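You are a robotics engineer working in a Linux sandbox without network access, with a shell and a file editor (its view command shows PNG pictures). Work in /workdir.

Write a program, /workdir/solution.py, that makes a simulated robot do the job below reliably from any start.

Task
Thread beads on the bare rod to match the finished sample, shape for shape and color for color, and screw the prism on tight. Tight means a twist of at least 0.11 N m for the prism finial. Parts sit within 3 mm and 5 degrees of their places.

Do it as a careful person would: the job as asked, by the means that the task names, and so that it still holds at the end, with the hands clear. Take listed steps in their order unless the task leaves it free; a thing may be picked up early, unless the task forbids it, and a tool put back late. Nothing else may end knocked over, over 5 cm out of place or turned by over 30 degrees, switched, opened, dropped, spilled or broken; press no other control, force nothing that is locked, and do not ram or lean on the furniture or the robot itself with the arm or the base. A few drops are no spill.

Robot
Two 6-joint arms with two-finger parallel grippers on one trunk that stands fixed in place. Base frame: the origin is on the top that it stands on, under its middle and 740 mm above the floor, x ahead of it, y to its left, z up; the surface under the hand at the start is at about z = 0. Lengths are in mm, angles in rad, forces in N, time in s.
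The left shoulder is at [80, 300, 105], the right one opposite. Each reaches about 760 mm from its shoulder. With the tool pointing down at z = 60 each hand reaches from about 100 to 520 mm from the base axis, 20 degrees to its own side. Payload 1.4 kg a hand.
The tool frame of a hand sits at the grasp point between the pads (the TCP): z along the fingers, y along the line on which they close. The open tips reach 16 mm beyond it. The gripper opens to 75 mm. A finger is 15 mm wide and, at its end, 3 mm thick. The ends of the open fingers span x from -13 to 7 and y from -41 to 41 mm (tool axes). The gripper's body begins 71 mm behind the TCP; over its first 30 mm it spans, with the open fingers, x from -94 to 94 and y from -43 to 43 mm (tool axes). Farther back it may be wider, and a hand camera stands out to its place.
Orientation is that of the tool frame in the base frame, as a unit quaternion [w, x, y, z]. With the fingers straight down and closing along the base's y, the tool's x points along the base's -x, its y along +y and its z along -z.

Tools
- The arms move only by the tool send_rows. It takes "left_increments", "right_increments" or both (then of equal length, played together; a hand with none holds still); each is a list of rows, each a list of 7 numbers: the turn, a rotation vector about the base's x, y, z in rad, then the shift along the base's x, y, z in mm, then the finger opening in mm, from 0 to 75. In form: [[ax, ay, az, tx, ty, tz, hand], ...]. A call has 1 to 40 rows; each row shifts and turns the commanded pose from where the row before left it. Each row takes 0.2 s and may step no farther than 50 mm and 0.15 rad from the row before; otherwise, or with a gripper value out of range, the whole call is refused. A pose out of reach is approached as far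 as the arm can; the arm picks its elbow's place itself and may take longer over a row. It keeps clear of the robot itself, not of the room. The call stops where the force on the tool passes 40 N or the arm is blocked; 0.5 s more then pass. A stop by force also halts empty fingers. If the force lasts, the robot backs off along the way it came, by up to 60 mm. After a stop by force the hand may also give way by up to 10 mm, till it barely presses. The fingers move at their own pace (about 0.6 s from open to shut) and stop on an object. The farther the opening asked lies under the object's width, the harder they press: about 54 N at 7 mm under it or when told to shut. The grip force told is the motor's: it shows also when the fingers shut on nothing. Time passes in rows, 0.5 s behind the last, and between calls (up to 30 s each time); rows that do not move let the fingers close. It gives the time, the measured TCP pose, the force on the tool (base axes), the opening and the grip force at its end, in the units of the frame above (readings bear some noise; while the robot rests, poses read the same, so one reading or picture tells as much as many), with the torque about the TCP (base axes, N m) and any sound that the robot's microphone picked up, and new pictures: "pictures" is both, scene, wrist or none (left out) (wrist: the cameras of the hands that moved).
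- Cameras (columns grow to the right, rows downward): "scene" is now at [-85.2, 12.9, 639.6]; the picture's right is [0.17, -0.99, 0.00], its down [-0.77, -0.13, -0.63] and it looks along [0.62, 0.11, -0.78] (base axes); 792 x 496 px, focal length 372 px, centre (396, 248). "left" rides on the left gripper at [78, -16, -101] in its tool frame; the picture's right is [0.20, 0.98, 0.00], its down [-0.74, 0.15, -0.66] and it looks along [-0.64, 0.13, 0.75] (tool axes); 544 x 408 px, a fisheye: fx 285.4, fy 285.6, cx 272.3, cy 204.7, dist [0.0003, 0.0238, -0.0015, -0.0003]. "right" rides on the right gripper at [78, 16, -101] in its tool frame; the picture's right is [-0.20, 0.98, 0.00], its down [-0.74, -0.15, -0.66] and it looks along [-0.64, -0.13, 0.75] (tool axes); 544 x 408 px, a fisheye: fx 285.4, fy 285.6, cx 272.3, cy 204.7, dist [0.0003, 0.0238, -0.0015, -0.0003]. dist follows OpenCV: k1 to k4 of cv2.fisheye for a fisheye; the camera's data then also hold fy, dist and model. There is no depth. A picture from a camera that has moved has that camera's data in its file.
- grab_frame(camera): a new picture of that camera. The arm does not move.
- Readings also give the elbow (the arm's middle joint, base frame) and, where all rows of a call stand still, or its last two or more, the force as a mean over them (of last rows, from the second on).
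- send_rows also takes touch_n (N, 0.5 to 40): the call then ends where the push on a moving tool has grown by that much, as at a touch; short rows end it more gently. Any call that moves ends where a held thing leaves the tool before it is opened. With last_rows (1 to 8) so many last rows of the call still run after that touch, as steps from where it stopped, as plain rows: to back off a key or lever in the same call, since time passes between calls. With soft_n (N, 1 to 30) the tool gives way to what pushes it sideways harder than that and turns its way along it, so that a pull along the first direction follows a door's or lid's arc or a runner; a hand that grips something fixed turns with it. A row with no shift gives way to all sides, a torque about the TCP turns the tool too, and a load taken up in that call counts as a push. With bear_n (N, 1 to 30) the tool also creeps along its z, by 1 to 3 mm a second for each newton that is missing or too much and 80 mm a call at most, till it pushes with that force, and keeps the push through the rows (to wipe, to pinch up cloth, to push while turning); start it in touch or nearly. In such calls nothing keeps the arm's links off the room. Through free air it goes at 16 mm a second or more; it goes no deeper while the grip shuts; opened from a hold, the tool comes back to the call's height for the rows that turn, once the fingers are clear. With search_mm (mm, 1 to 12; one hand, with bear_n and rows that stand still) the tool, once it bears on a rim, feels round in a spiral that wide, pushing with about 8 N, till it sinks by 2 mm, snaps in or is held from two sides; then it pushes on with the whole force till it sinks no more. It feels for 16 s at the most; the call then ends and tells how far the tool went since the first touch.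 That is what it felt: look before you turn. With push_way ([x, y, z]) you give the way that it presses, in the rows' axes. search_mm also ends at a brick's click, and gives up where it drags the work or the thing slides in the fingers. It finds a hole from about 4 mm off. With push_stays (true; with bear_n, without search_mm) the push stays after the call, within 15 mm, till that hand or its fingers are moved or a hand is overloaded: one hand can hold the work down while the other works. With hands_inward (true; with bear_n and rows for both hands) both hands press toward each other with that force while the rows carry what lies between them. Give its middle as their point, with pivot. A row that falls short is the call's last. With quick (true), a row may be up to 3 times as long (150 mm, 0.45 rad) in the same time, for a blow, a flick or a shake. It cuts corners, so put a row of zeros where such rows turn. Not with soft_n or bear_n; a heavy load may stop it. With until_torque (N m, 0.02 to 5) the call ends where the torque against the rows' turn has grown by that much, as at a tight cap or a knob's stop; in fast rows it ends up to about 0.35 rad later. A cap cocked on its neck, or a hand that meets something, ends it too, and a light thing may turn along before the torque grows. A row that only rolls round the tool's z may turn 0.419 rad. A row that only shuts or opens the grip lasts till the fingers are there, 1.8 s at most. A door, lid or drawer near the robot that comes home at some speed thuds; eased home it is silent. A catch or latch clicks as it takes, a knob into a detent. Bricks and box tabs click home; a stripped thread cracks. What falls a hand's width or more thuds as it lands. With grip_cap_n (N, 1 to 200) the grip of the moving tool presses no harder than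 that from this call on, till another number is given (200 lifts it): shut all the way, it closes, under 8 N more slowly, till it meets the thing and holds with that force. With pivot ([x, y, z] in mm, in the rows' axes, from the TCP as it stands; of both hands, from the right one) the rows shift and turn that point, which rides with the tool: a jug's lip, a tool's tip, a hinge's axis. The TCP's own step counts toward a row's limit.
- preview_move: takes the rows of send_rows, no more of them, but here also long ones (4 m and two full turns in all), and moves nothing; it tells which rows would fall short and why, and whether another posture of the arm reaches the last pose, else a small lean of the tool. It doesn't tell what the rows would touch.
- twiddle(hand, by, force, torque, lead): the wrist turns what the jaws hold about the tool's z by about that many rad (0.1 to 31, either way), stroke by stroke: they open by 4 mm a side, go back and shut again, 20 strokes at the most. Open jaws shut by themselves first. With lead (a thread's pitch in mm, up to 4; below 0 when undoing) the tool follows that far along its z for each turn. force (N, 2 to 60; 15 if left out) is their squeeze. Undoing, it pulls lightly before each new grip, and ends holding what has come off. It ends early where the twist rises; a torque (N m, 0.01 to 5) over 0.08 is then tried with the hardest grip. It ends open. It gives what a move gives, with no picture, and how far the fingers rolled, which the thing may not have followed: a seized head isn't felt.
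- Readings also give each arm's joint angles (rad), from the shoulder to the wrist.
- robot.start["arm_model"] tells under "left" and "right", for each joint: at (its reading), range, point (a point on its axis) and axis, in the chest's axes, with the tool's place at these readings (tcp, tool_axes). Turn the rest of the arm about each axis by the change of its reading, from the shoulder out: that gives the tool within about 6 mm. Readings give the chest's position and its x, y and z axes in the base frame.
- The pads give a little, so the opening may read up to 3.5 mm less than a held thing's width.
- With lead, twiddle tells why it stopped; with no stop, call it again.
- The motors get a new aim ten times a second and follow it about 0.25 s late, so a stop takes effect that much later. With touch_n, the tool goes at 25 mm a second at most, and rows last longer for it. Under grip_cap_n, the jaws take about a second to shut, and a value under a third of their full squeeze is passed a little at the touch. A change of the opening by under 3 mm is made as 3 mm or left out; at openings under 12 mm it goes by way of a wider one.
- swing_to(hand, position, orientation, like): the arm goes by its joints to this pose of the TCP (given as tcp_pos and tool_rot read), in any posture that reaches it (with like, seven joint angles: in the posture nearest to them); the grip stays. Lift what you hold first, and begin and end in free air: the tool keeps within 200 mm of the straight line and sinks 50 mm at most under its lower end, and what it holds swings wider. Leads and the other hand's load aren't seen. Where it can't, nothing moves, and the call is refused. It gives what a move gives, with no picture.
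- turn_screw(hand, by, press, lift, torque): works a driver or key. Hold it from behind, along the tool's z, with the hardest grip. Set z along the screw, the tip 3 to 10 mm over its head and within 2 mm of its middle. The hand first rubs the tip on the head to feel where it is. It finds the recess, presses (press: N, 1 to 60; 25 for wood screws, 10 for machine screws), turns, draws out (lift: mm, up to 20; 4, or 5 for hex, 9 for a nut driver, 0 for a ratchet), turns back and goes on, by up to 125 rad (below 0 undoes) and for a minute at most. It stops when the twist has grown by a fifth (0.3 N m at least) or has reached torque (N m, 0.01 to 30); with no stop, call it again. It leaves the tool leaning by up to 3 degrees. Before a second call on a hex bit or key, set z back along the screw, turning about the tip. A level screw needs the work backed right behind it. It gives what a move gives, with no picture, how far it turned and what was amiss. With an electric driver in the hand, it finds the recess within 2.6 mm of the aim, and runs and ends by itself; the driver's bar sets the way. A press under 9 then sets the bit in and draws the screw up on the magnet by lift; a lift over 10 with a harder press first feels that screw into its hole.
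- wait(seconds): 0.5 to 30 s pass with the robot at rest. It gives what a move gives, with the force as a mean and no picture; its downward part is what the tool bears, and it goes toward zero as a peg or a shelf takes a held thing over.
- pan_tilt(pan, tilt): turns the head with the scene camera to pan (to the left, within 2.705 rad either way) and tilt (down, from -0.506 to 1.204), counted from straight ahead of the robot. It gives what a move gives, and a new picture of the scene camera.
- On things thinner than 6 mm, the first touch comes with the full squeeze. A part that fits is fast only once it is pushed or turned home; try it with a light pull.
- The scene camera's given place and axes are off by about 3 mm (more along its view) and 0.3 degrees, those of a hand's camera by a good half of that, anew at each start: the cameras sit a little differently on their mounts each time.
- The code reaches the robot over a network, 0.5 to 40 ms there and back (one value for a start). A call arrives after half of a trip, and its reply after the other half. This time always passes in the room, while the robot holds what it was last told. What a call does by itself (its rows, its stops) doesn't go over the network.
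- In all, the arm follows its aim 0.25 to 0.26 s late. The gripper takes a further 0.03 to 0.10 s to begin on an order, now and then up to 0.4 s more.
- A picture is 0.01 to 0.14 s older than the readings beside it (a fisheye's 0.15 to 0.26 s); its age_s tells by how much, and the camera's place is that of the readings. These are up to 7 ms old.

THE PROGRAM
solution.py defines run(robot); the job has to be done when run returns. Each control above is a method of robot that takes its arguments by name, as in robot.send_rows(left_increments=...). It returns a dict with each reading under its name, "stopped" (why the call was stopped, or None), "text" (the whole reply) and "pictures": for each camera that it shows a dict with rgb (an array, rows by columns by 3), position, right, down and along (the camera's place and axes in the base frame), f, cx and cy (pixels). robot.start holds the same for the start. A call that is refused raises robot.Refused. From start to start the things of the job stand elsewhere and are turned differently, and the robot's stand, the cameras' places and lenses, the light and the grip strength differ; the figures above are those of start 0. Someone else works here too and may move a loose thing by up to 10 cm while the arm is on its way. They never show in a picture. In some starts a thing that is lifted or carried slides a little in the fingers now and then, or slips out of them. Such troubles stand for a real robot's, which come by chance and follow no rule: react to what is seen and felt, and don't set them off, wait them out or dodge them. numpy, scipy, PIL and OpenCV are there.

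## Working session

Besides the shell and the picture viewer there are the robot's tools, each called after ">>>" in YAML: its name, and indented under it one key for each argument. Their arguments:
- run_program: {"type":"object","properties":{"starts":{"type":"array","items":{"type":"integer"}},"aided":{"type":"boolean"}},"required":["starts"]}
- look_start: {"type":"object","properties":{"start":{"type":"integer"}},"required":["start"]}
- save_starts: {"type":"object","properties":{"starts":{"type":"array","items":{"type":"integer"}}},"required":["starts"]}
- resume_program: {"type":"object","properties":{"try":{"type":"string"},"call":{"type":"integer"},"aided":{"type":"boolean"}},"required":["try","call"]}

Start 0 reads:
t: 0.0
left_tcp_pos: [396.4, 296.3, 116.6]
left_tool_rot: [-0.007, 0.0, 1.0, -0.002]
left_force: [0.2, 0.4, -0.6]
left_wrist_torque: [0.01, 0.01, 0.04]
left_gripper_width: 75.0
left_grasp_force: 0.2
left_joint angles: [0.007, 0.438, 0.0, 1.323, 1.393, 1.566, 0.007]
left_elbow: [192.1, 299.1, 344.0]
right_tcp_pos: [397.3, -296.7, 121.5]
right_tool_rot: [-0.012, -0.001, 1.0, 0.003]
right_force: [0.4, 0.0, -0.4]
right_wrist_torque: [0.04, 0.01, 0.02]
right_gripper_width: 75.0
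right_grasp_force: 0.0
right_joint angles: [0.007, 0.452, 0.0, 1.286, 1.426, 1.566, 0.005]
right_elbow: [195.0, -298.9, 341.8]
chest position: [0.1, 0.0, 105.0]
chest axes: [[1.0, 0.0, 0.0], [0.0, 1.0, 0.0], [0.0, 0.0, 1.0]]
head pan, tilt: [0.171, 0.892]
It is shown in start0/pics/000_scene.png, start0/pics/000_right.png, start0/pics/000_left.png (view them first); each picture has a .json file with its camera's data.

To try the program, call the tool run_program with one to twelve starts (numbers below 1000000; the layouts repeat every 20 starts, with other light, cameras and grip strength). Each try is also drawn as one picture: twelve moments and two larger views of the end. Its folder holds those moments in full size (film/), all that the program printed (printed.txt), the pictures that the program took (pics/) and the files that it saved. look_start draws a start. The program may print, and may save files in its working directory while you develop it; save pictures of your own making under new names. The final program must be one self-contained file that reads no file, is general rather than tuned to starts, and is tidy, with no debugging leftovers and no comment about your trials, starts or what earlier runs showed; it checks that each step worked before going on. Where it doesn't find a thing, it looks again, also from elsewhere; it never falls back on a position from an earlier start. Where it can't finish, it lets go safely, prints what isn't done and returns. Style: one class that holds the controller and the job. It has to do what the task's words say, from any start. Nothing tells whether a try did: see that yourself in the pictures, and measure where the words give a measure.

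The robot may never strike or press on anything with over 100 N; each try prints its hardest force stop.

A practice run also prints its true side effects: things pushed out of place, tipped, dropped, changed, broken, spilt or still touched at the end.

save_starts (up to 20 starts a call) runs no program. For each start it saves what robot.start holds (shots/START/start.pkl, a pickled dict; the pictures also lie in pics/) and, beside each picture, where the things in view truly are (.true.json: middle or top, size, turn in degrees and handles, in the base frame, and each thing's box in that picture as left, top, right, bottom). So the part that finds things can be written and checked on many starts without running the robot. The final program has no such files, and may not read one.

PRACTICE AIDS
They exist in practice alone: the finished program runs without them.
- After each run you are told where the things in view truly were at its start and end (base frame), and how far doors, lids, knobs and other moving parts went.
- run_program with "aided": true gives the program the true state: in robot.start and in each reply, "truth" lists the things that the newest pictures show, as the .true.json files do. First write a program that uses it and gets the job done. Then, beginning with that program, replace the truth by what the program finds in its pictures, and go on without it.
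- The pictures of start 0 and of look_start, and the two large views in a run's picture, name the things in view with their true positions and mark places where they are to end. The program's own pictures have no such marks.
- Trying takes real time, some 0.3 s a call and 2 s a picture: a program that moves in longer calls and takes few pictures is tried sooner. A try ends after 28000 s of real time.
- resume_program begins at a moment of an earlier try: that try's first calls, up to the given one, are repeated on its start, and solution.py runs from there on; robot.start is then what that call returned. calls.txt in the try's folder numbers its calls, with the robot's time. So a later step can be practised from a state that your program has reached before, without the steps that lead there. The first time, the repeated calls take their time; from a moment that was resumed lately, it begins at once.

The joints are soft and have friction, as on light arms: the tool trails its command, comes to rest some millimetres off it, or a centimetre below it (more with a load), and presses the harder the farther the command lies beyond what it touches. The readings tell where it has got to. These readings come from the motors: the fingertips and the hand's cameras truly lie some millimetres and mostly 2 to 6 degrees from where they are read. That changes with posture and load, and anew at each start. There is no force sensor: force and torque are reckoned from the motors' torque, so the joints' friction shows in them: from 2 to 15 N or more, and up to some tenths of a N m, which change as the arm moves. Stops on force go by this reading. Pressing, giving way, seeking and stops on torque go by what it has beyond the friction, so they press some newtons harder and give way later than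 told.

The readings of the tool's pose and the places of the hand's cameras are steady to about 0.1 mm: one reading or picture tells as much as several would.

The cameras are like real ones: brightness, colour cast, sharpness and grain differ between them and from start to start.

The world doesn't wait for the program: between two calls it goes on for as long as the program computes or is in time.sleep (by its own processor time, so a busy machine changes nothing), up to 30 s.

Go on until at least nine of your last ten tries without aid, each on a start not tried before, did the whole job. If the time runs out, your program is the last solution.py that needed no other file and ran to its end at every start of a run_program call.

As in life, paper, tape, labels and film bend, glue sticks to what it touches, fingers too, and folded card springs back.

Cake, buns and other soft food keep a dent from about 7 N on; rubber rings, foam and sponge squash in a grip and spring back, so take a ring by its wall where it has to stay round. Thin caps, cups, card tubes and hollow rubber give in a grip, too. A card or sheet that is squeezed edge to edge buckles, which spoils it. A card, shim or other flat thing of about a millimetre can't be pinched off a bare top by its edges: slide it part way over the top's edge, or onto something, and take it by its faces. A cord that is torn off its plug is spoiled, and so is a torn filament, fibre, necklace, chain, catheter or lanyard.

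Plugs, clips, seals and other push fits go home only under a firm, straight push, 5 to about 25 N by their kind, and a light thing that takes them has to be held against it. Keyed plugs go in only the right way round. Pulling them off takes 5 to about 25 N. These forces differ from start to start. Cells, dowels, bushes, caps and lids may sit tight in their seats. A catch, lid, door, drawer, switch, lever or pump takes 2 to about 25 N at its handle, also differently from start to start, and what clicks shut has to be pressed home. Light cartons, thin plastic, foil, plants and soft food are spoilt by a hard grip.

```bash
cd /workdir; ls -laR . | head -50; cat start0/pics/*.json; nproc; python3 -V
```

```text
.:
total 16
drwxr-xr-x  4 agent agent 4096 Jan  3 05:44 .
drwxr-xr-x 22 root  root  4096 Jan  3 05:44 ..
drwxr-xr-x  2 agent agent 4096 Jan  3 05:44 pics
drwxr-xr-x  3 agent agent 4096 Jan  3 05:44 start0

./pics:
total 8
drwxr-xr-x 2 agent agent 4096 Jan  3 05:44 .
drwxr-xr-x 4 agent agent 4096 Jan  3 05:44 ..

./start0:
total 12
drwxr-xr-x 3 agent agent 4096 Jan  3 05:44 .
drwxr-xr-x 4 agent agent 4096 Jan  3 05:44 ..
drwxr-xr-x 2 agent agent 4096 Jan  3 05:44 pics

./start0/pics:
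total 1032
drwxr-xr-x 2 agent agent   4096 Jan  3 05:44 .
drwxr-xr-x 3 agent agent   4096 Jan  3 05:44 ..
-rw-r--r-- 1 agent agent    273 Jan  1  1970 000_left.json
-rw-r--r-- 1 agent agent 249472 Jan  1  1970 000_left.png
-rw-r--r-- 1 agent agent    273 Jan  1  1970 000_right.json
-rw-r--r-- 1 agent agent 312474 Jan  1  1970 000_right.png
-rw-r--r-- 1 agent agent    192 Jan  1  1970 000_scene.json
-rw-r--r-- 1 agent agent 470060 Jan  1  1970 000_scene.png
{"position": [320.0, 279.6, 219.1], "right": [-0.2039, 0.9789, -0.0025], "down": [0.7479, 0.1574, 0.6449], "along": [0.6318, 0.1297, -0.7643], "f": 285.4, "cx": 272.3, "cy": 204.7, "fy": 285.6, "dist": [0.0003, 0.0238, -0.0015, -0.0003], "model": "fisheye", "age_s": 0.198}{"position": [321.5, -280.9, 224.4], "right": [0.2008, 0.9796, 0.0003], "down": [0.7548, -0.155, 0.6374], "along": [0.6244, -0.1277, -0.7706], "f": 285.4, "cx": 272.3, "cy": 204.7, "fy": 285.6, "dist": [0.0003, 0.0238, -0.0015, -0.0003], "model": "fisheye", "age_s": 0.202}{"position": [-85.2, 12.9, 639.6], "right": [0.17, -0.9854, 0.0], "down": [-0.7669, -0.1323, -0.6279], "along": [0.6188, 0.1068, -0.7783], "f": 372.3, "cx": 396.0, "cy": 248.0, "age_s": 0.025}2
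Python 3.13.15
```

View /workdir/start0/pics/000_scene.png

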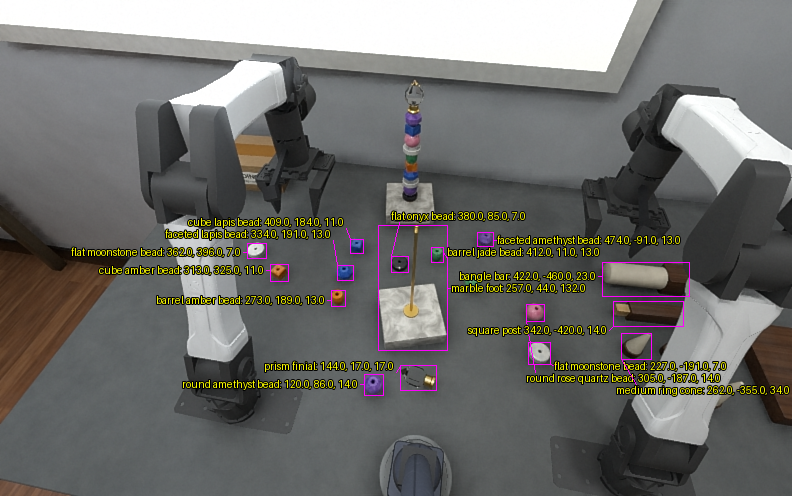

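View /workdir/start0/pics/000_right.png

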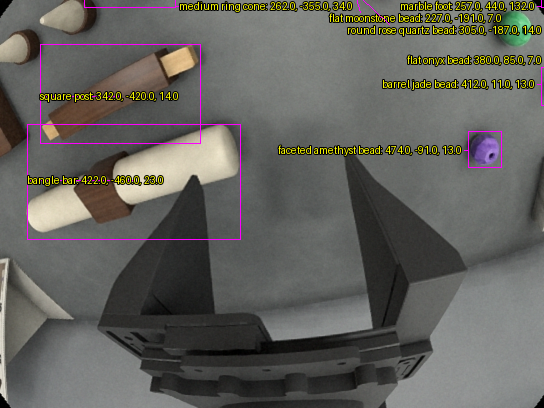

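View /workdir/start0/pics/000_left.png

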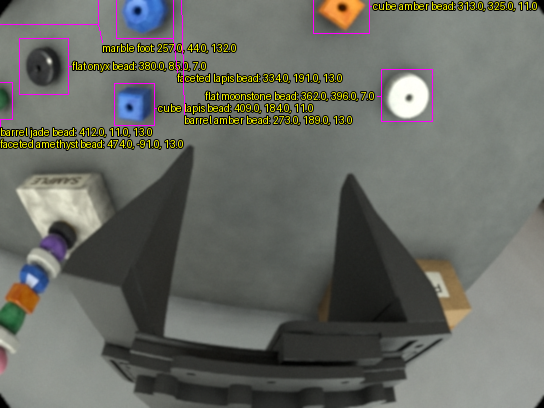

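>>> save_starts:
  starts: [0,1,2,3,4,5,6,7,8,9,10,11,12,13,14,15,16,17,18,19]

```text
shots/0: start.pkl, pics/000_scene.true.json, pics/000_right.true.json, pics/000_left.true.json
shots/1: start.pkl, pics/000_scene.true.json, pics/000_right.true.json, pics/000_left.true.json
shots/2: start.pkl, pics/000_scene.true.json, pics/000_right.true.json, pics/000_left.true.json
shots/3: start.pkl, pics/000_scene.true.json, pics/000_right.true.json, pics/000_left.true.json
shots/4: start.pkl, pics/000_scene.true.json, pics/000_right.true.json, pics/000_left.true.json
shots/5: start.pkl, pics/000_scene.true.json, pics/000_right.true.json, pics/000_left.true.json
shots/6: start.pkl, pics/000_scene.true.json, pics/000_right.true.json, pics/000_left.true.json
shots/7: start.pkl, pics/000_scene.true.json, pics/000_right.true.json, pics/000_left.true.json
shots/8: start.pkl, pics/000_scene.true.json, pics/000_right.true.json, pics/000_left.true.json
shots/9: start.pkl, pics/000_scene.true.json, pics/000_right.true.json, pics/000_left.true.json
shots/10: start.pkl, pics/000_scene.true.json, pics/000_right.true.json, pics/000_left.true.json
shots/11: start.pkl, pics/000_scene.true.json, pics/000_right.true.json, pics/000_left.true.json
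shots/12: start.pkl, pics/000_scene.true.json, pics/000_right.true.json, pics/000_left.true.json
shots/13: start.pkl, pics/000_scene.true.json, pics/000_right.true.json, pics/000_left.true.json
shots/14: start.pkl, pics/000_scene.true.json, pics/000_right.true.json, pics/000_left.true.json
shots/15: start.pkl, pics/000_scene.true.json, pics/000_right.true.json, pics/000_left.true.json
shots/16: start.pkl, pics/000_scene.true.json, pics/000_right.true.json, pics/000_left.true.json
shots/17: start.pkl, pics/000_scene.true.json, pics/000_right.true.json, pics/000_left.true.json
shots/18: start.pkl, pics/000_scene.true.json, pics/000_right.true.json, pics/000_left.true.json
shots/19: start.pkl, pics/000_scene.true.json, pics/000_right.true.json, pics/000_left.true.json
```

```bash
cd /workdir; ls shots/0 shots/0/pics; cat shots/0/pics/000_scene.true.json; python3 -c "
import pickle
d=pickle.load(open('shots/0/start.pkl','rb'))
for k,v in d.items():
    if k=='pictures':
        for c,p in v.items(): print(c,{a:(b if a!='rgb' else b.shape) for a,b in p.items()})
    else: print(k,repr(v))
"; pip list 2>/dev/null; free -g; which gcc g++ cc
```

```text
shots/0:
pics
start.pkl

shots/0/pics:
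000_left.json
000_left.png
000_left.true.json
000_right.json
000_right.png
000_right.true.json
000_scene.json
000_scene.png
000_scene.true.json
{"time_s": 0.0, "things": [{"name": "marble foot", "centre": [257.0, 44.0, 132.0], "size": [110.0, 110.0, 264.0], "yaw": -72.0, "tilt": 0, "foot_top_z": [0.0, 264.0], "box": [378, 225, 447, 350]}, {"name": "flat onyx bead", "centre": [380.0, 85.0, 7.0], "size": [37.0, 37.0, 14.0], "yaw": 124.0, "tilt": 0, "foot_top_z": [0.0, 14.0], "box": [391, 256, 408, 272]}, {"name": "round amethyst bead", "centre": [120.0, 86.0, 14.0], "size": [33.0, 33.0, 28.0], "yaw": 9.0, "tilt": 0, "foot_top_z": [0.0, 28.0], "box": [364, 374, 383, 395]}, {"name": "flat moonstone bead", "centre": [227.0, -191.0, 7.0], "size": [37.0, 37.0, 14.0], "yaw": 5.0, "tilt": 0, "foot_top_z": [0.0, 14.0], "box": [528, 342, 550, 364]}, {"name": "faceted lapis bead", "centre": [334.0, 191.0, 13.0], "size": [33.0, 33.0, 26.0], "yaw": -133.0, "tilt": 0, "foot_top_z": [0.0, 26.0], "box": [337, 265, 353, 280]}, {"name": "cube amber bead", "centre": [313.0, 325.0, 11.0], "size": [31.0, 31.0, 22.0], "yaw": -66.0, "tilt": 0, "foot_top_z": [0.0, 22.0], "box": [270, 264, 288, 281]}, {"name": "barrel jade bead", "centre": [412.0, 11.0, 13.0], "size": [26.0, 26.0, 26.0], "yaw": -16.0, "tilt": 0, "foot_top_z": [0.0, 26.0], "box": [431, 247, 443, 262]}, {"name": "flat moonstone bead", "centre": [362.0, 396.0, 7.0], "size": [37.0, 37.0, 14.0], "yaw": -143.0, "tilt": 0, "foot_top_z": [0.0, 14.0], "box": [247, 243, 266, 258]}, {"name": "round rose quartz bead", "centre": [305.0, -187.0, 14.0], "size": [33.0, 33.0, 28.0], "yaw": 129.0, "tilt": 0, "foot_top_z": [0.0, 28.0], "box": [526, 304, 544, 321]}, {"name": "cube lapis bead", "centre": [409.0, 184.0, 11.0], "size": [31.0, 31.0, 22.0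], "yaw": 44.0, "tilt": 0, "foot_top_z": [0.0, 22.0], "box": [350, 239, 363, 253]}, {"name": "faceted amethyst bead", "centre": [474.0, -91.0, 13.0], "size": [33.0, 33.0, 26.0], "yaw": -76.0, "tilt": 0, "foot_top_z": [0.0, 26.0], "box": [477, 232, 493, 246]}, {"name": "prism finial", "centre": [144.0, 17.0, 17.0], "size": [34.0, 34.0, 60.0], "yaw": -102.0, "tilt": 90, "foot_top_z": [0.0, 34.0], "box": [400, 365, 436, 390]}, {"name": "square post", "centre": [342.0, -420.0, 14.0], "size": [28.0, 28.0, 164.0], "yaw": 4.0, "tilt": 90, "foot_top_z": [0.0, 28.0], "box": [613, 301, 683, 326]}, {"name": "medium ring cone", "centre": [262.0, -355.0, 34.0], "size": [30.0, 31.0, 68.0], "yaw": -90.0, "tilt": 0, "foot_top_z": [0.0, 68.0], "box": [621, 333, 651, 359]}, {"name": "bangle bar", "centre": [422.0, -460.0, 23.0], "size": [256.0, 46.0, 46.0], "yaw": -88.0, "tilt": 0, "foot_top_z": [0.0, 46.0], "box": [602, 262, 689, 296]}, {"name": "barrel amber bead", "centre": [273.0, 189.0, 13.0], "size": [26.0, 26.0, 26.0], "yaw": -53.0, "tilt": 0, "foot_top_z": [0.0, 26.0], "box": [331, 290, 345, 306]}]}stopped None
text 't: 0.0\nleft_tcp_pos: [396.4, 296.3, 116.6]\nleft_tool_rot: [-0.007, 0.0, 1.0, -0.002]\nleft_force: [0.2, 0.4, -0.6]\nleft_wrist_torque: [0.01, 0.01, 0.04]\nleft_gripper_width: 75.0\nleft_grasp_force: 0.2\nleft_joint angles: [0.007, 0.438, 0.0, 1.323, 1.393, 1.566, 0.007]\nleft_elbow: [192.1, 299.1, 344.0]\nright_tcp_pos: [397.3, -296.7, 121.5]\nright_tool_rot: [-0.012, -0.001, 1.0, 0.003]\nright_force: [0.4, 0.0, -0.4]\nright_wrist_torque: [0.04, 0.01, 0.02]\nright_gripper_width: 75.0\nright_grasp_force: 0.0\nright_joint angles: [0.007, 0.452, 0.0, 1.286, 1.426, 1.566, 0.005]\nright_elbow: [195.0, -298.9, 341.8]\nchest position: [0.1, 0.0, 105.0]\nchest axes: [[1.0,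 0.0, 0.0], [0.0, 1.0, 0.0], [0.0, 0.0, 1.0]]\nhead pan, tilt: [0.171, 0.892]'
t 0.0
left_tcp_pos [396.4, 296.3, 116.6]
left_tool_rot [-0.007, 0.0, 1.0, -0.002]
left_force [0.2, 0.4, -0.6]
left_wrist_torque [0.01, 0.01, 0.04]
left_gripper_width 75.0
left_grasp_force 0.2
left_joint angles [0.007, 0.438, 0.0, 1.323, 1.393, 1.566, 0.007]
left_elbow [192.1, 299.1, 344.0]
right_tcp_pos [397.3, -296.7, 121.5]
right_tool_rot [-0.012, -0.001, 1.0, 0.003]
right_force [0.4, 0.0, -0.4]
right_wrist_torque [0.04, 0.01, 0.02]
right_gripper_width 75.0
right_grasp_force 0.0
right_joint angles [0.007, 0.452, 0.0, 1.286, 1.426, 1.566, 0.005]
right_elbow [195.0, -298.9, 341.8]
chest position [0.1, 0.0, 105.0]
chest axes [[1.0, 0.0, 0.0], [0.0, 1.0, 0.0], [0.0, 0.0, 1.0]]
head pan, tilt [0.171, 0.892]
scene {'position': array([-85.2,  12.9, 639.6]), 'right': array([ 0.17  , -0.9854,  0.    ]), 'down': array([-0.7669, -0.1323, -0.6279]), 'along': array([ 0.6188,  0.1068, -0.7783]), 'f': 372.3, 'cx': 396.0, 'cy': 248.0, 'age_s': 0.025, 'rgb': (496, 792, 3)}
right {'position': array([ 321.5, -280.9,  224.4]), 'right': array([2.008e-01, 9.796e-01, 3.000e-04]), 'down': array([ 0.7548, -0.155 ,  0.6374]), 'along': array([ 0.6244, -0.1277, -0.7706]), 'f': 285.4, 'cx': 272.3, 'cy': 204.7, 'fy': 285.6, 'dist': array([ 0.0003,  0.0238, -0.0015, -0.0003]), 'model': 'fisheye', 'age_s': 0.202, 'rgb': (408, 544, 3)}
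left {'position': array([320. , 279.6, 219.1]), 'right': array([-0.2039,  0.9789, -0.0025]), 'down': array([0.7479, 0.1574, 0.6449]), 'along': array([ 0.6318,  0.1297, -0.7643]), 'f': 285.4, 'cx': 272.3, 'cy': 204.7, 'fy': 285.6, 'dist': array([ 0.0003,  0.0238, -0.0015, -0.0003]), 'model': 'fisheye', 'age_s': 0.198, 'rgb': (408, 544, 3)}
arm_model {'left': {'at': [0.00681, 0.43878, 0.0, 1.32366, 1.39365, 1.56504, 0.0075], 'range': [[-2.58309, 3.01942], [-1.53589, 2.05949], [0.0, 0.0], [0.03491, 3.05433], [-1.53589, 1.53589], [0.03491, 3.10669], [-2.05949, 2.05949]], 'point': [[60.0, 300.0, -40.9], [80.0, 299.8, 0.0], [80.0, 299.8, 0.0], [192.2, 299.1, 239.0], [444.1, 297.3, 251.2], [482.5, 297.1, 176.7], [442.5, 297.2, 142.0]], 'axis': [[0.0, 0.0, -1.0], [0.0069, 1.0, 0.0], [0.0, 0.0, 0.0], [0.0069, 1.0, 0.0], [0.0069, 1.0, 0.0], [0.9999, -0.0069, -0.0145], [0.0145, 0.0057, 0.9999]], 'slides': [False, False, False, False, False, False, False], 'tcp': [396.6, 296.4, 11.6], 'tool_axes': [[-0.9999, -0.0007, 0.0145], [-0.0008, 1.0, -0.0057], [-0.0145, -0.0057, -0.9999]]}, 'right': {'at': [0.00733, 0.45221, 0.0, 1.28718, 1.42663, 1.56539, 0.00524], 'range': [[-2.58309, 3.01942], [-1.53589, 2.05949], [0.0, 0.0], [0.03491, 3.05433], [-1.53589, 1.53589], [0.03491, 3.10669], [-2.05949, 2.05949]], 'point': [[60.0, -300.0, -40.9], [80.0, -299.8, 0.0], [80.0, -299.8, 0.0], [195.4, -299.0, 237.5], [447.0, -297.1, 255.5], [484.6, -296.9, 180.6], [444.3, -297.0, 146.3]], 'axis': [[0.0, 0.0, 1.0], [-0.0073, 1.0, 0.0], [0.0, 0.0, 0.0], [-0.0073, 1.0, 0.0], [-0.0073, 1.0, 0.0], [-0.9997, -0.0073, 0.0245], [-0.0245, 0.0053, -0.9997]], 'slides': [False, False, False, False, False, False, False], 'tcp': [397.1, -296.4, 16.4], 'tool_axes': [[-0.9997, -0.0021, 0.0245], [-0.0019, 1.0, 0.0053],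 [-0.0245, 0.0053, -0.9997]]}}
               total        used        free      shared  buff/cache   available
Mem:               3           0           3           0           0           3
Swap:              0           0           0which: no gcc in (/usr/local/sbin:/usr/local/bin:/usr/sbin:/usr/bin:/sbin:/bin)
which: no g++ in (/usr/local/sbin:/usr/local/bin:/usr/sbin:/usr/bin:/sbin:/bin)
which: no cc in (/usr/local/sbin:/usr/local/bin:/usr/sbin:/usr/bin:/sbin:/bin)
```

View /workdir/shots/0/pics/000_scene.png

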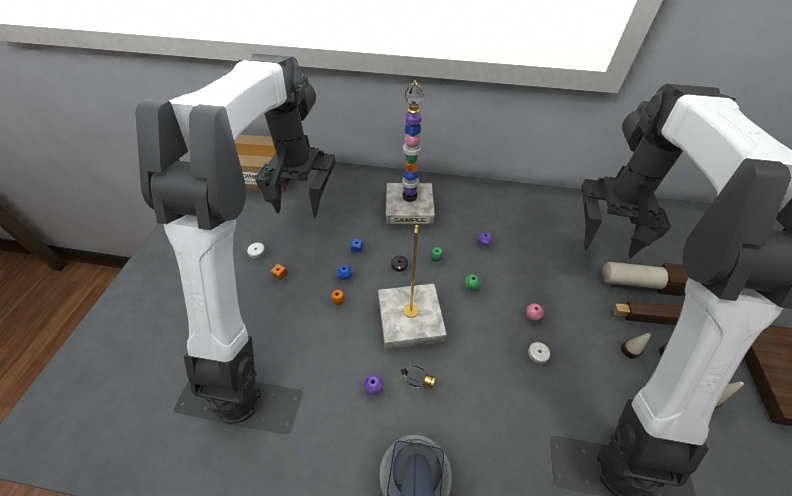

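```bash
cd /workdir; mkdir -p tmp; cat > tmp/mont.py <<'E'
import cv2,numpy as np
for g in range(5):
    ims=[cv2.imread(f'shots/{g*4+i}/pics/000_scene.png') for i in range(4)]
    for i,im in enumerate(ims): cv2.putText(im,str(g*4+i),(10,30),0,1,(0,0,255),2)
    cv2.imwrite(f'tmp/m{g}.png',np.vstack([np.hstack(ims[:2]),np.hstack(ims[2:])]))
E
python3 tmp/mont.py; python3 - <<'E'
import json,pickle
for s in range(20):
    T={}
    for c in ['scene','left','right']:
        for t in json.load(open(f'/workdir/shots/{s}/pics/000_{c}.true.json'))['things']:
            T[(t['name'],tuple(t['centre']))]=t
    d=pickle.load(open(f'/workdir/shots/{s}/start.pkl','rb'))
    print(s, d['head pan, tilt'], d['pictures']['scene']['position'], d['pictures']['scene']['f'],d['left_tcp_pos'],d['right_tcp_pos'])
    nb=[t for t in T.values() if 'bead' in t['name']]
    print('   beads',len(nb),[(t['name'][:-5],int(t['centre'][0]),int(t['centre'][1])) for t in nb] if s<3 else '')
    print('   ',[(t['name'],[int(x) for x in t['centre']],[int(x) for x in t['size']],int(t['yaw']),t['tilt']) for t in T.values() if 'foot' in t['name'] or 'finial' in t['name']])
E
python3 -c "
import cv2,scipy,numpy;print(cv2.__version__,scipy.__version__,numpy.__version__)
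import importlib
for m in ['torch','sklearn','matplotlib','mujoco','numba','skimage']:
    print(m,importlib.util.find_spec(m) is not None)"
```

```text
0 [0.171, 0.892] [-85.2  12.9 639.6] 372.3 [396.4, 296.3, 116.6] [397.3, -296.7, 121.5]
   beads 11 [('flat onyx', 380, 85), ('round amethyst', 120, 86), ('flat moonstone', 227, -191), ('faceted lapis', 334, 191), ('cube amber', 313, 325), ('barrel jade', 412, 11), ('flat moonstone', 362, 396), ('round rose quartz', 305, -187), ('cube lapis', 409, 184), ('faceted amethyst', 474, -91), ('barrel amber', 273, 189)]
    [('marble foot', [257, 44, 132], [110, 110, 264], -72, 0), ('prism finial', [144, 17, 17], [34, 34, 60], -102, 90)]
1 [0.045, 0.911] [-85.1   3.4 638.2] 361.1 [397.4, 296.4, 106.4] [396.4, -296.5, 121.1]
   beads 12 [('flat onyx', 90, -16), ('round amethyst', 444, -17), ('flat moonstone', 152, -75), ('faceted lapis', 327, 127), ('cube amber', 178, 270), ('barrel jade', 501, -88), ('flat moonstone', 188, 65), ('round rose quartz', 207, -68), ('cube lapis', 229, 235), ('faceted amethyst', 336, -185), ('round jade', 354, -118), ('barrel amber', 273, 139)]
    [('marble foot', [320, 7, 132], [110, 110, 264], 105, 0), ('prism finial', [269, -212, 17], [34, 34, 60], 91, 90)]
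2 [0.346, 0.974] [-93.   24.1 633.7] 325.8 [397.4, 296.7, 123.9] [398.5, -296.4, 128.8]
   beads 11 [('flat onyx', 201, -186), ('round amethyst', 145, 108), ('flat moonstone', 273, -118), ('faceted lapis', 253, 123), ('cube amber', 260, 323), ('barrel jade', 534, 6), ('flat moonstone', 267, 258), ('round rose quartz', 378, -203), ('cube lapis', 166, 193), ('faceted amethyst', 441, 19), ('barrel amber', 323, 139)]
    [('marble foot', [345, -16, 132], [110, 110, 264], -90, 0), ('prism finial', [108, 6, 17], [34, 34, 60], -160, 90)]
3 [-0.18, 1.068] [-95.8 -11.7 627.2] 387.5 [396.8, 296.0, 115.9] [396.4, -296.3, 121.0]
   beads 11 
    [('marble foot', [148, -76, 132], [110, 110, 264], -122, 0), ('prism finial', [307, -310, 17], [34, 34, 60], 31, 90)]
4 [-0.349, 1.051] [-97.5 -22.7 628.4] 407.7 [397.2, 296.9, 117.1] [396.6, -296.2, 121.3]
   beads 12 
    [('marble foot', [290, -175, 132], [110, 110, 264], 107, 0), ('prism finial', [382, -298, 17], [34, 34, 60], -167, 90)]
5 [0.068, 0.939] [-86.8   5.  636.2] 303.7 [396.6, 296.7, 116.0] [396.3, -297.2, 121.8]
   beads 11 
    [('marble foot', [378, -172, 132], [110, 110, 264], 58, 0), ('prism finial', [370, 206, 17], [34, 34, 60], -75, 90)]
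6 [-0.082, 1.0] [-90.6  -5.7 631.8] 351.9 [398.3, 296.6, 117.6] [396.8, -296.9, 121.3]
   beads 11 
    [('marble foot', [267, 48, 132], [110, 110, 264], -73, 0), ('prism finial', [415, -138, 17], [34, 34, 60], -24, 90)]
7 [0.126, 0.951] [-87.9   9.1 635.3] 348.7 [398.5, 296.3, 110.3] [400.0, -296.7, 128.1]
   beads 10 
    [('marble foot', [356, 71, 132], [110, 110, 264], 160, 0), ('prism finial', [80, 83, 17], [34, 34, 60], -152, 90)]
8 [0.002, 0.997] [-9.02e+01  2.00e-01  6.32e+02] 342.1 [396.6, 296.4, 125.1] [398.8, -296.8, 126.8]
   beads 11 
    [('marble foot', [373, 61, 132], [110, 110, 264], 127, 0), ('prism finial', [111, 45, 17], [34, 34, 60], 89, 90)]
9 [-0.033, 1.108] [-97.6  -2.1 624.6] 316.3 [396.9, 296.6, 116.6] [396.1, -296.3, 121.4]
   beads 12 
    [('marble foot', [330, 19, 132], [110, 110, 264], 82, 0), ('prism finial', [134, 51, 17], [34, 34, 60], -102, 90)]
10 [0.229, 0.984] [-91.1  16.  632.9] 298.1 [395.3, 296.7, 116.3] [395.9, -296.7, 121.3]
   beads 11 
    [('marble foot', [323, 370, 132], [110, 110, 264], -25, 0), ('prism finial', [245, -1, 17], [34, 34, 60], -53, 90)]
11 [0.424, 1.077] [-101.1   26.6  626.7] 298.2 [396.7, 296.3, 119.2] [392.2, -296.7, 124.6]
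   beads 11 
    [('marble foot', [304, 40, 132], [110, 110, 264], 76, 0), ('prism finial', [178, 312, 17], [34, 34, 60], 47, 90)]
12 [-0.195, 1.058] [-95.3 -12.8 627.9] 402.1 [396.6, 296.9, 116.7] [396.1, -297.0, 122.3]
   beads 11 
    [('marble foot', [217, -109, 132], [110, 110, 264], 109, 0), ('prism finial', [273, 124, 17], [34, 34, 60], 161, 90)]
13 [0.094, 0.929] [-86.4   7.  637. ] 394.0 [397.1, 296.6, 114.9] [396.1, -296.5, 121.2]
   beads 12 
    [('marble foot', [347, 4, 132], [110, 110, 264], -68, 0), ('prism finial', [130, -163, 17], [34, 34, 60], -85, 90)]
14 [0.119, 0.972] [-89.1   8.5 633.7] 379.9 [396.7, 297.0, 117.0] [396.6, -297.1, 121.4]
   beads 10 
    [('marble foot', [303, 72, 132], [110, 110, 264], 122, 0), ('prism finial', [97, 73, 17], [34, 34, 60], 80, 90)]
15 [-0.122, 0.997] [-90.6  -8.5 632. ] 313.6 [396.0, 296.5, 120.4] [393.9, -296.4, 125.9]
   beads 12 
    [('marble foot', [332, 10, 132], [110, 110, 264], -90, 0), ('prism finial', [158, 92, 17], [34, 34, 60], -17, 90)]
16 [-0.075, 1.052] [-94.   -5.  628.2] 301.7 [397.4, 296.3, 109.1] [396.3, -296.5, 125.5]
   beads 11 
    [('marble foot', [310, -33, 132], [110, 110, 264], -89, 0), ('prism finial', [87, -174, 17], [34, 34, 60], 3, 90)]
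17 [-0.145, 0.897] [-85.1 -10.9 639.3] 402.4 [397.1, 296.6, 117.0] [394.7, -296.3, 122.2]
   beads 12 
    [('marble foot', [468, -30, 132], [110, 110, 264], 111, 0), ('prism finial', [335, -14, 17], [34, 34, 60], 38, 90)]
18 [0.26, 1.026] [-94.3  17.5 629.9] 359.7 [395.3, 296.8, 116.1] [398.1, -296.5, 121.2]
   beads 10 
    [('marble foot', [284, 7, 132], [110, 110, 264], -63, 0), ('prism finial', [398, 78, 17], [34, 34, 60], -96, 90)]
19 [0.012, 1.082] [-95.7   0.7 626.3] 346.6 [396.6, 296.7, 116.6] [396.5, -296.6, 121.5]
   beads 11 
    [('marble foot', [305, -22, 132], [110, 110, 264], -90, 0), ('prism finial', [197, 58, 17], [34, 34, 60], 175, 90)]
4.12.0 1.16.1 2.3.5
torch False
sklearn False
matplotlib False
mujoco True
numba False
skimage False
```

View /workdir/tmp/m0.png

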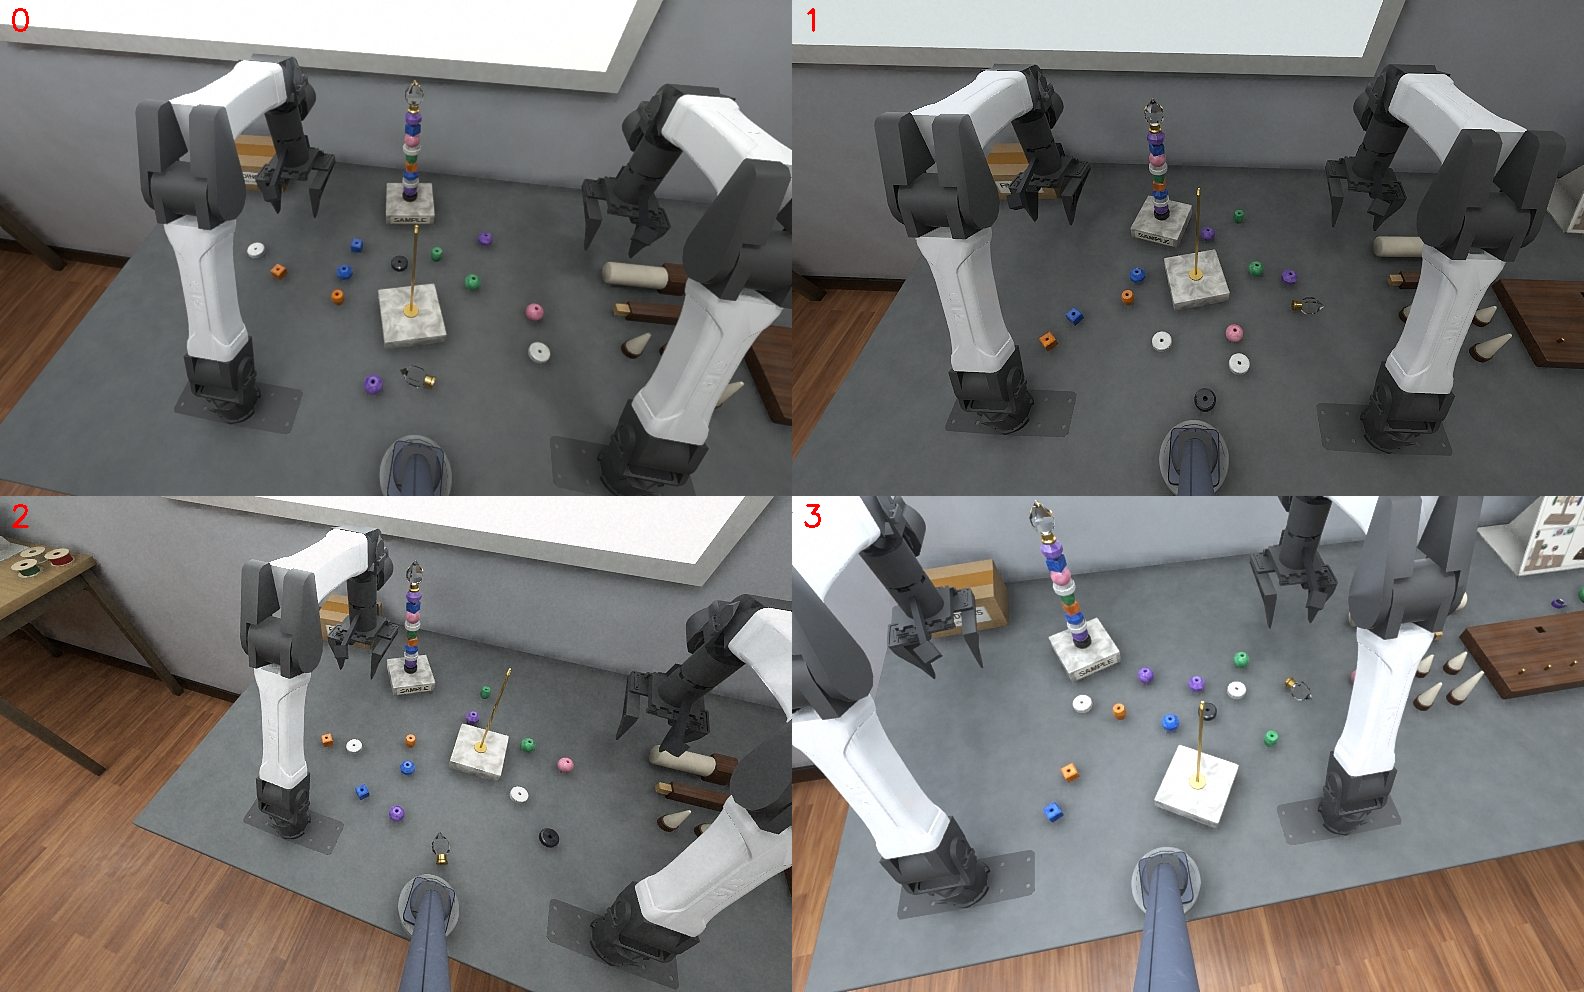

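View /workdir/tmp/m1.png

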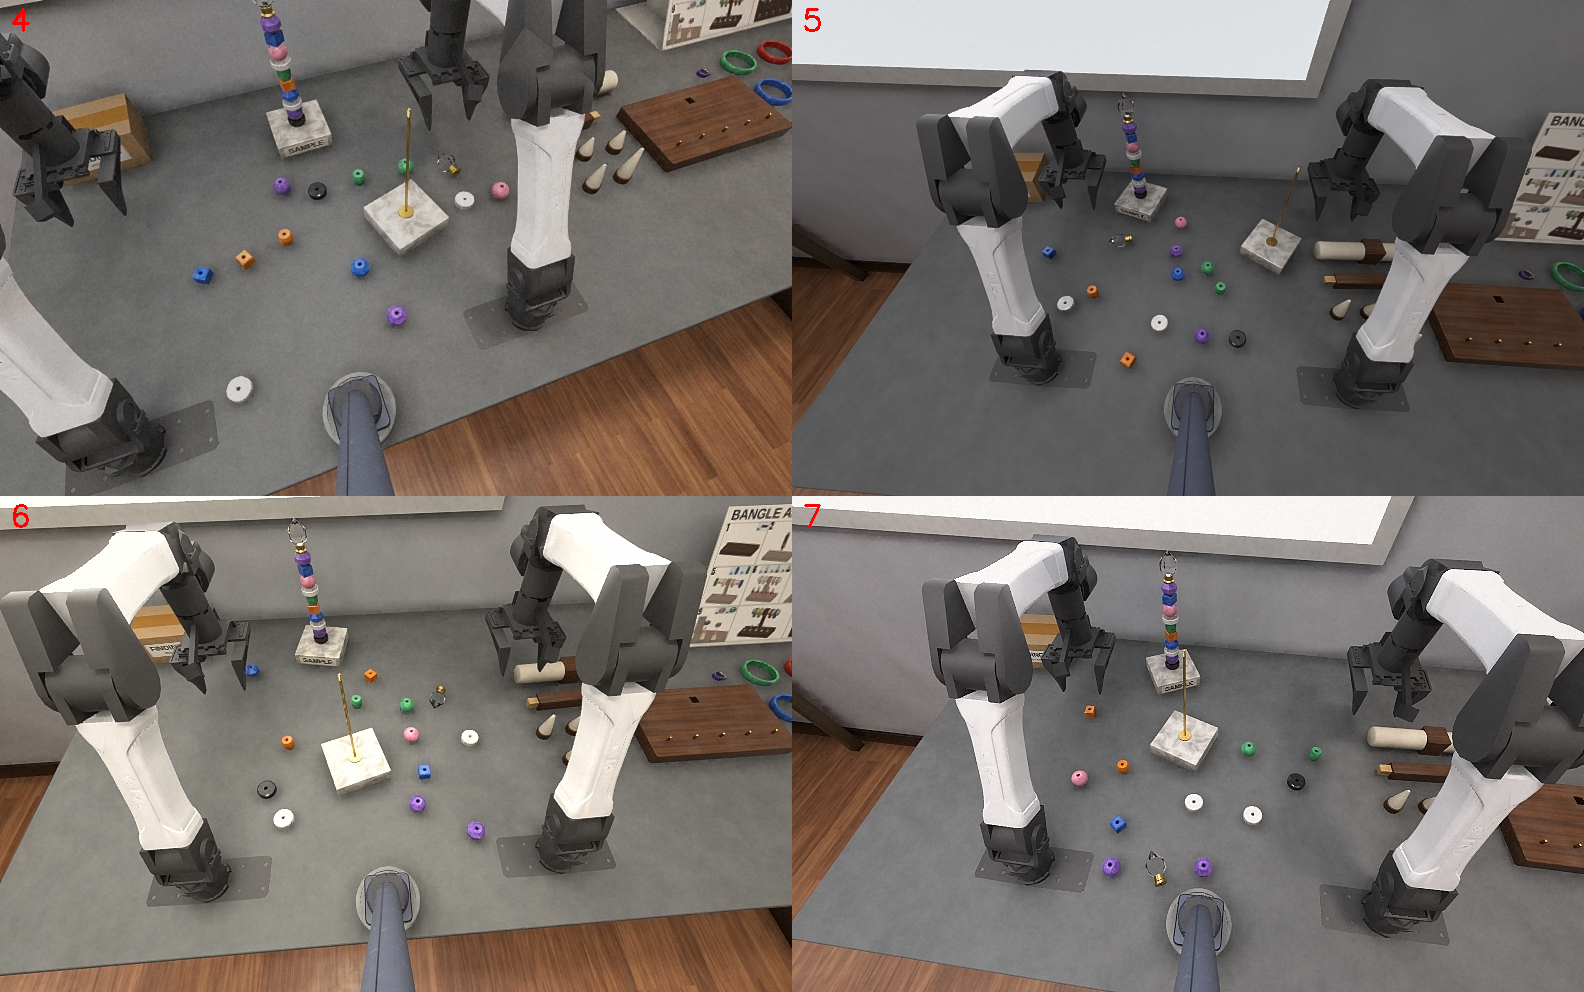

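```bash
cd /workdir; python3 - <<'E'
import cv2,numpy as np
ims=[cv2.resize(cv2.imread(f'shots/{i}/pics/000_scene.png'),None,fx=.66,fy=.66,interpolation=cv2.INTER_AREA) for i in range(8,20)]
cv2.imwrite('tmp/a.png',np.vstack([np.hstack(ims[i*3:i*3+3]) for i in range(4)]))
a=cv2.imread('shots/3/pics/000_scene.png')[0:190,220:340]
b=cv2.imread('shots/0/pics/000_scene.png')[70:260,350:470]
c=cv2.imread('shots/0/pics/000_scene.png')[215:405,350:470]
cv2.imwrite('tmp/b.png',cv2.resize(np.hstack([a,b,c]),None,fx=4,fy=4,interpolation=cv2.INTER_CUBIC))
E
```

```text
(no output)
```

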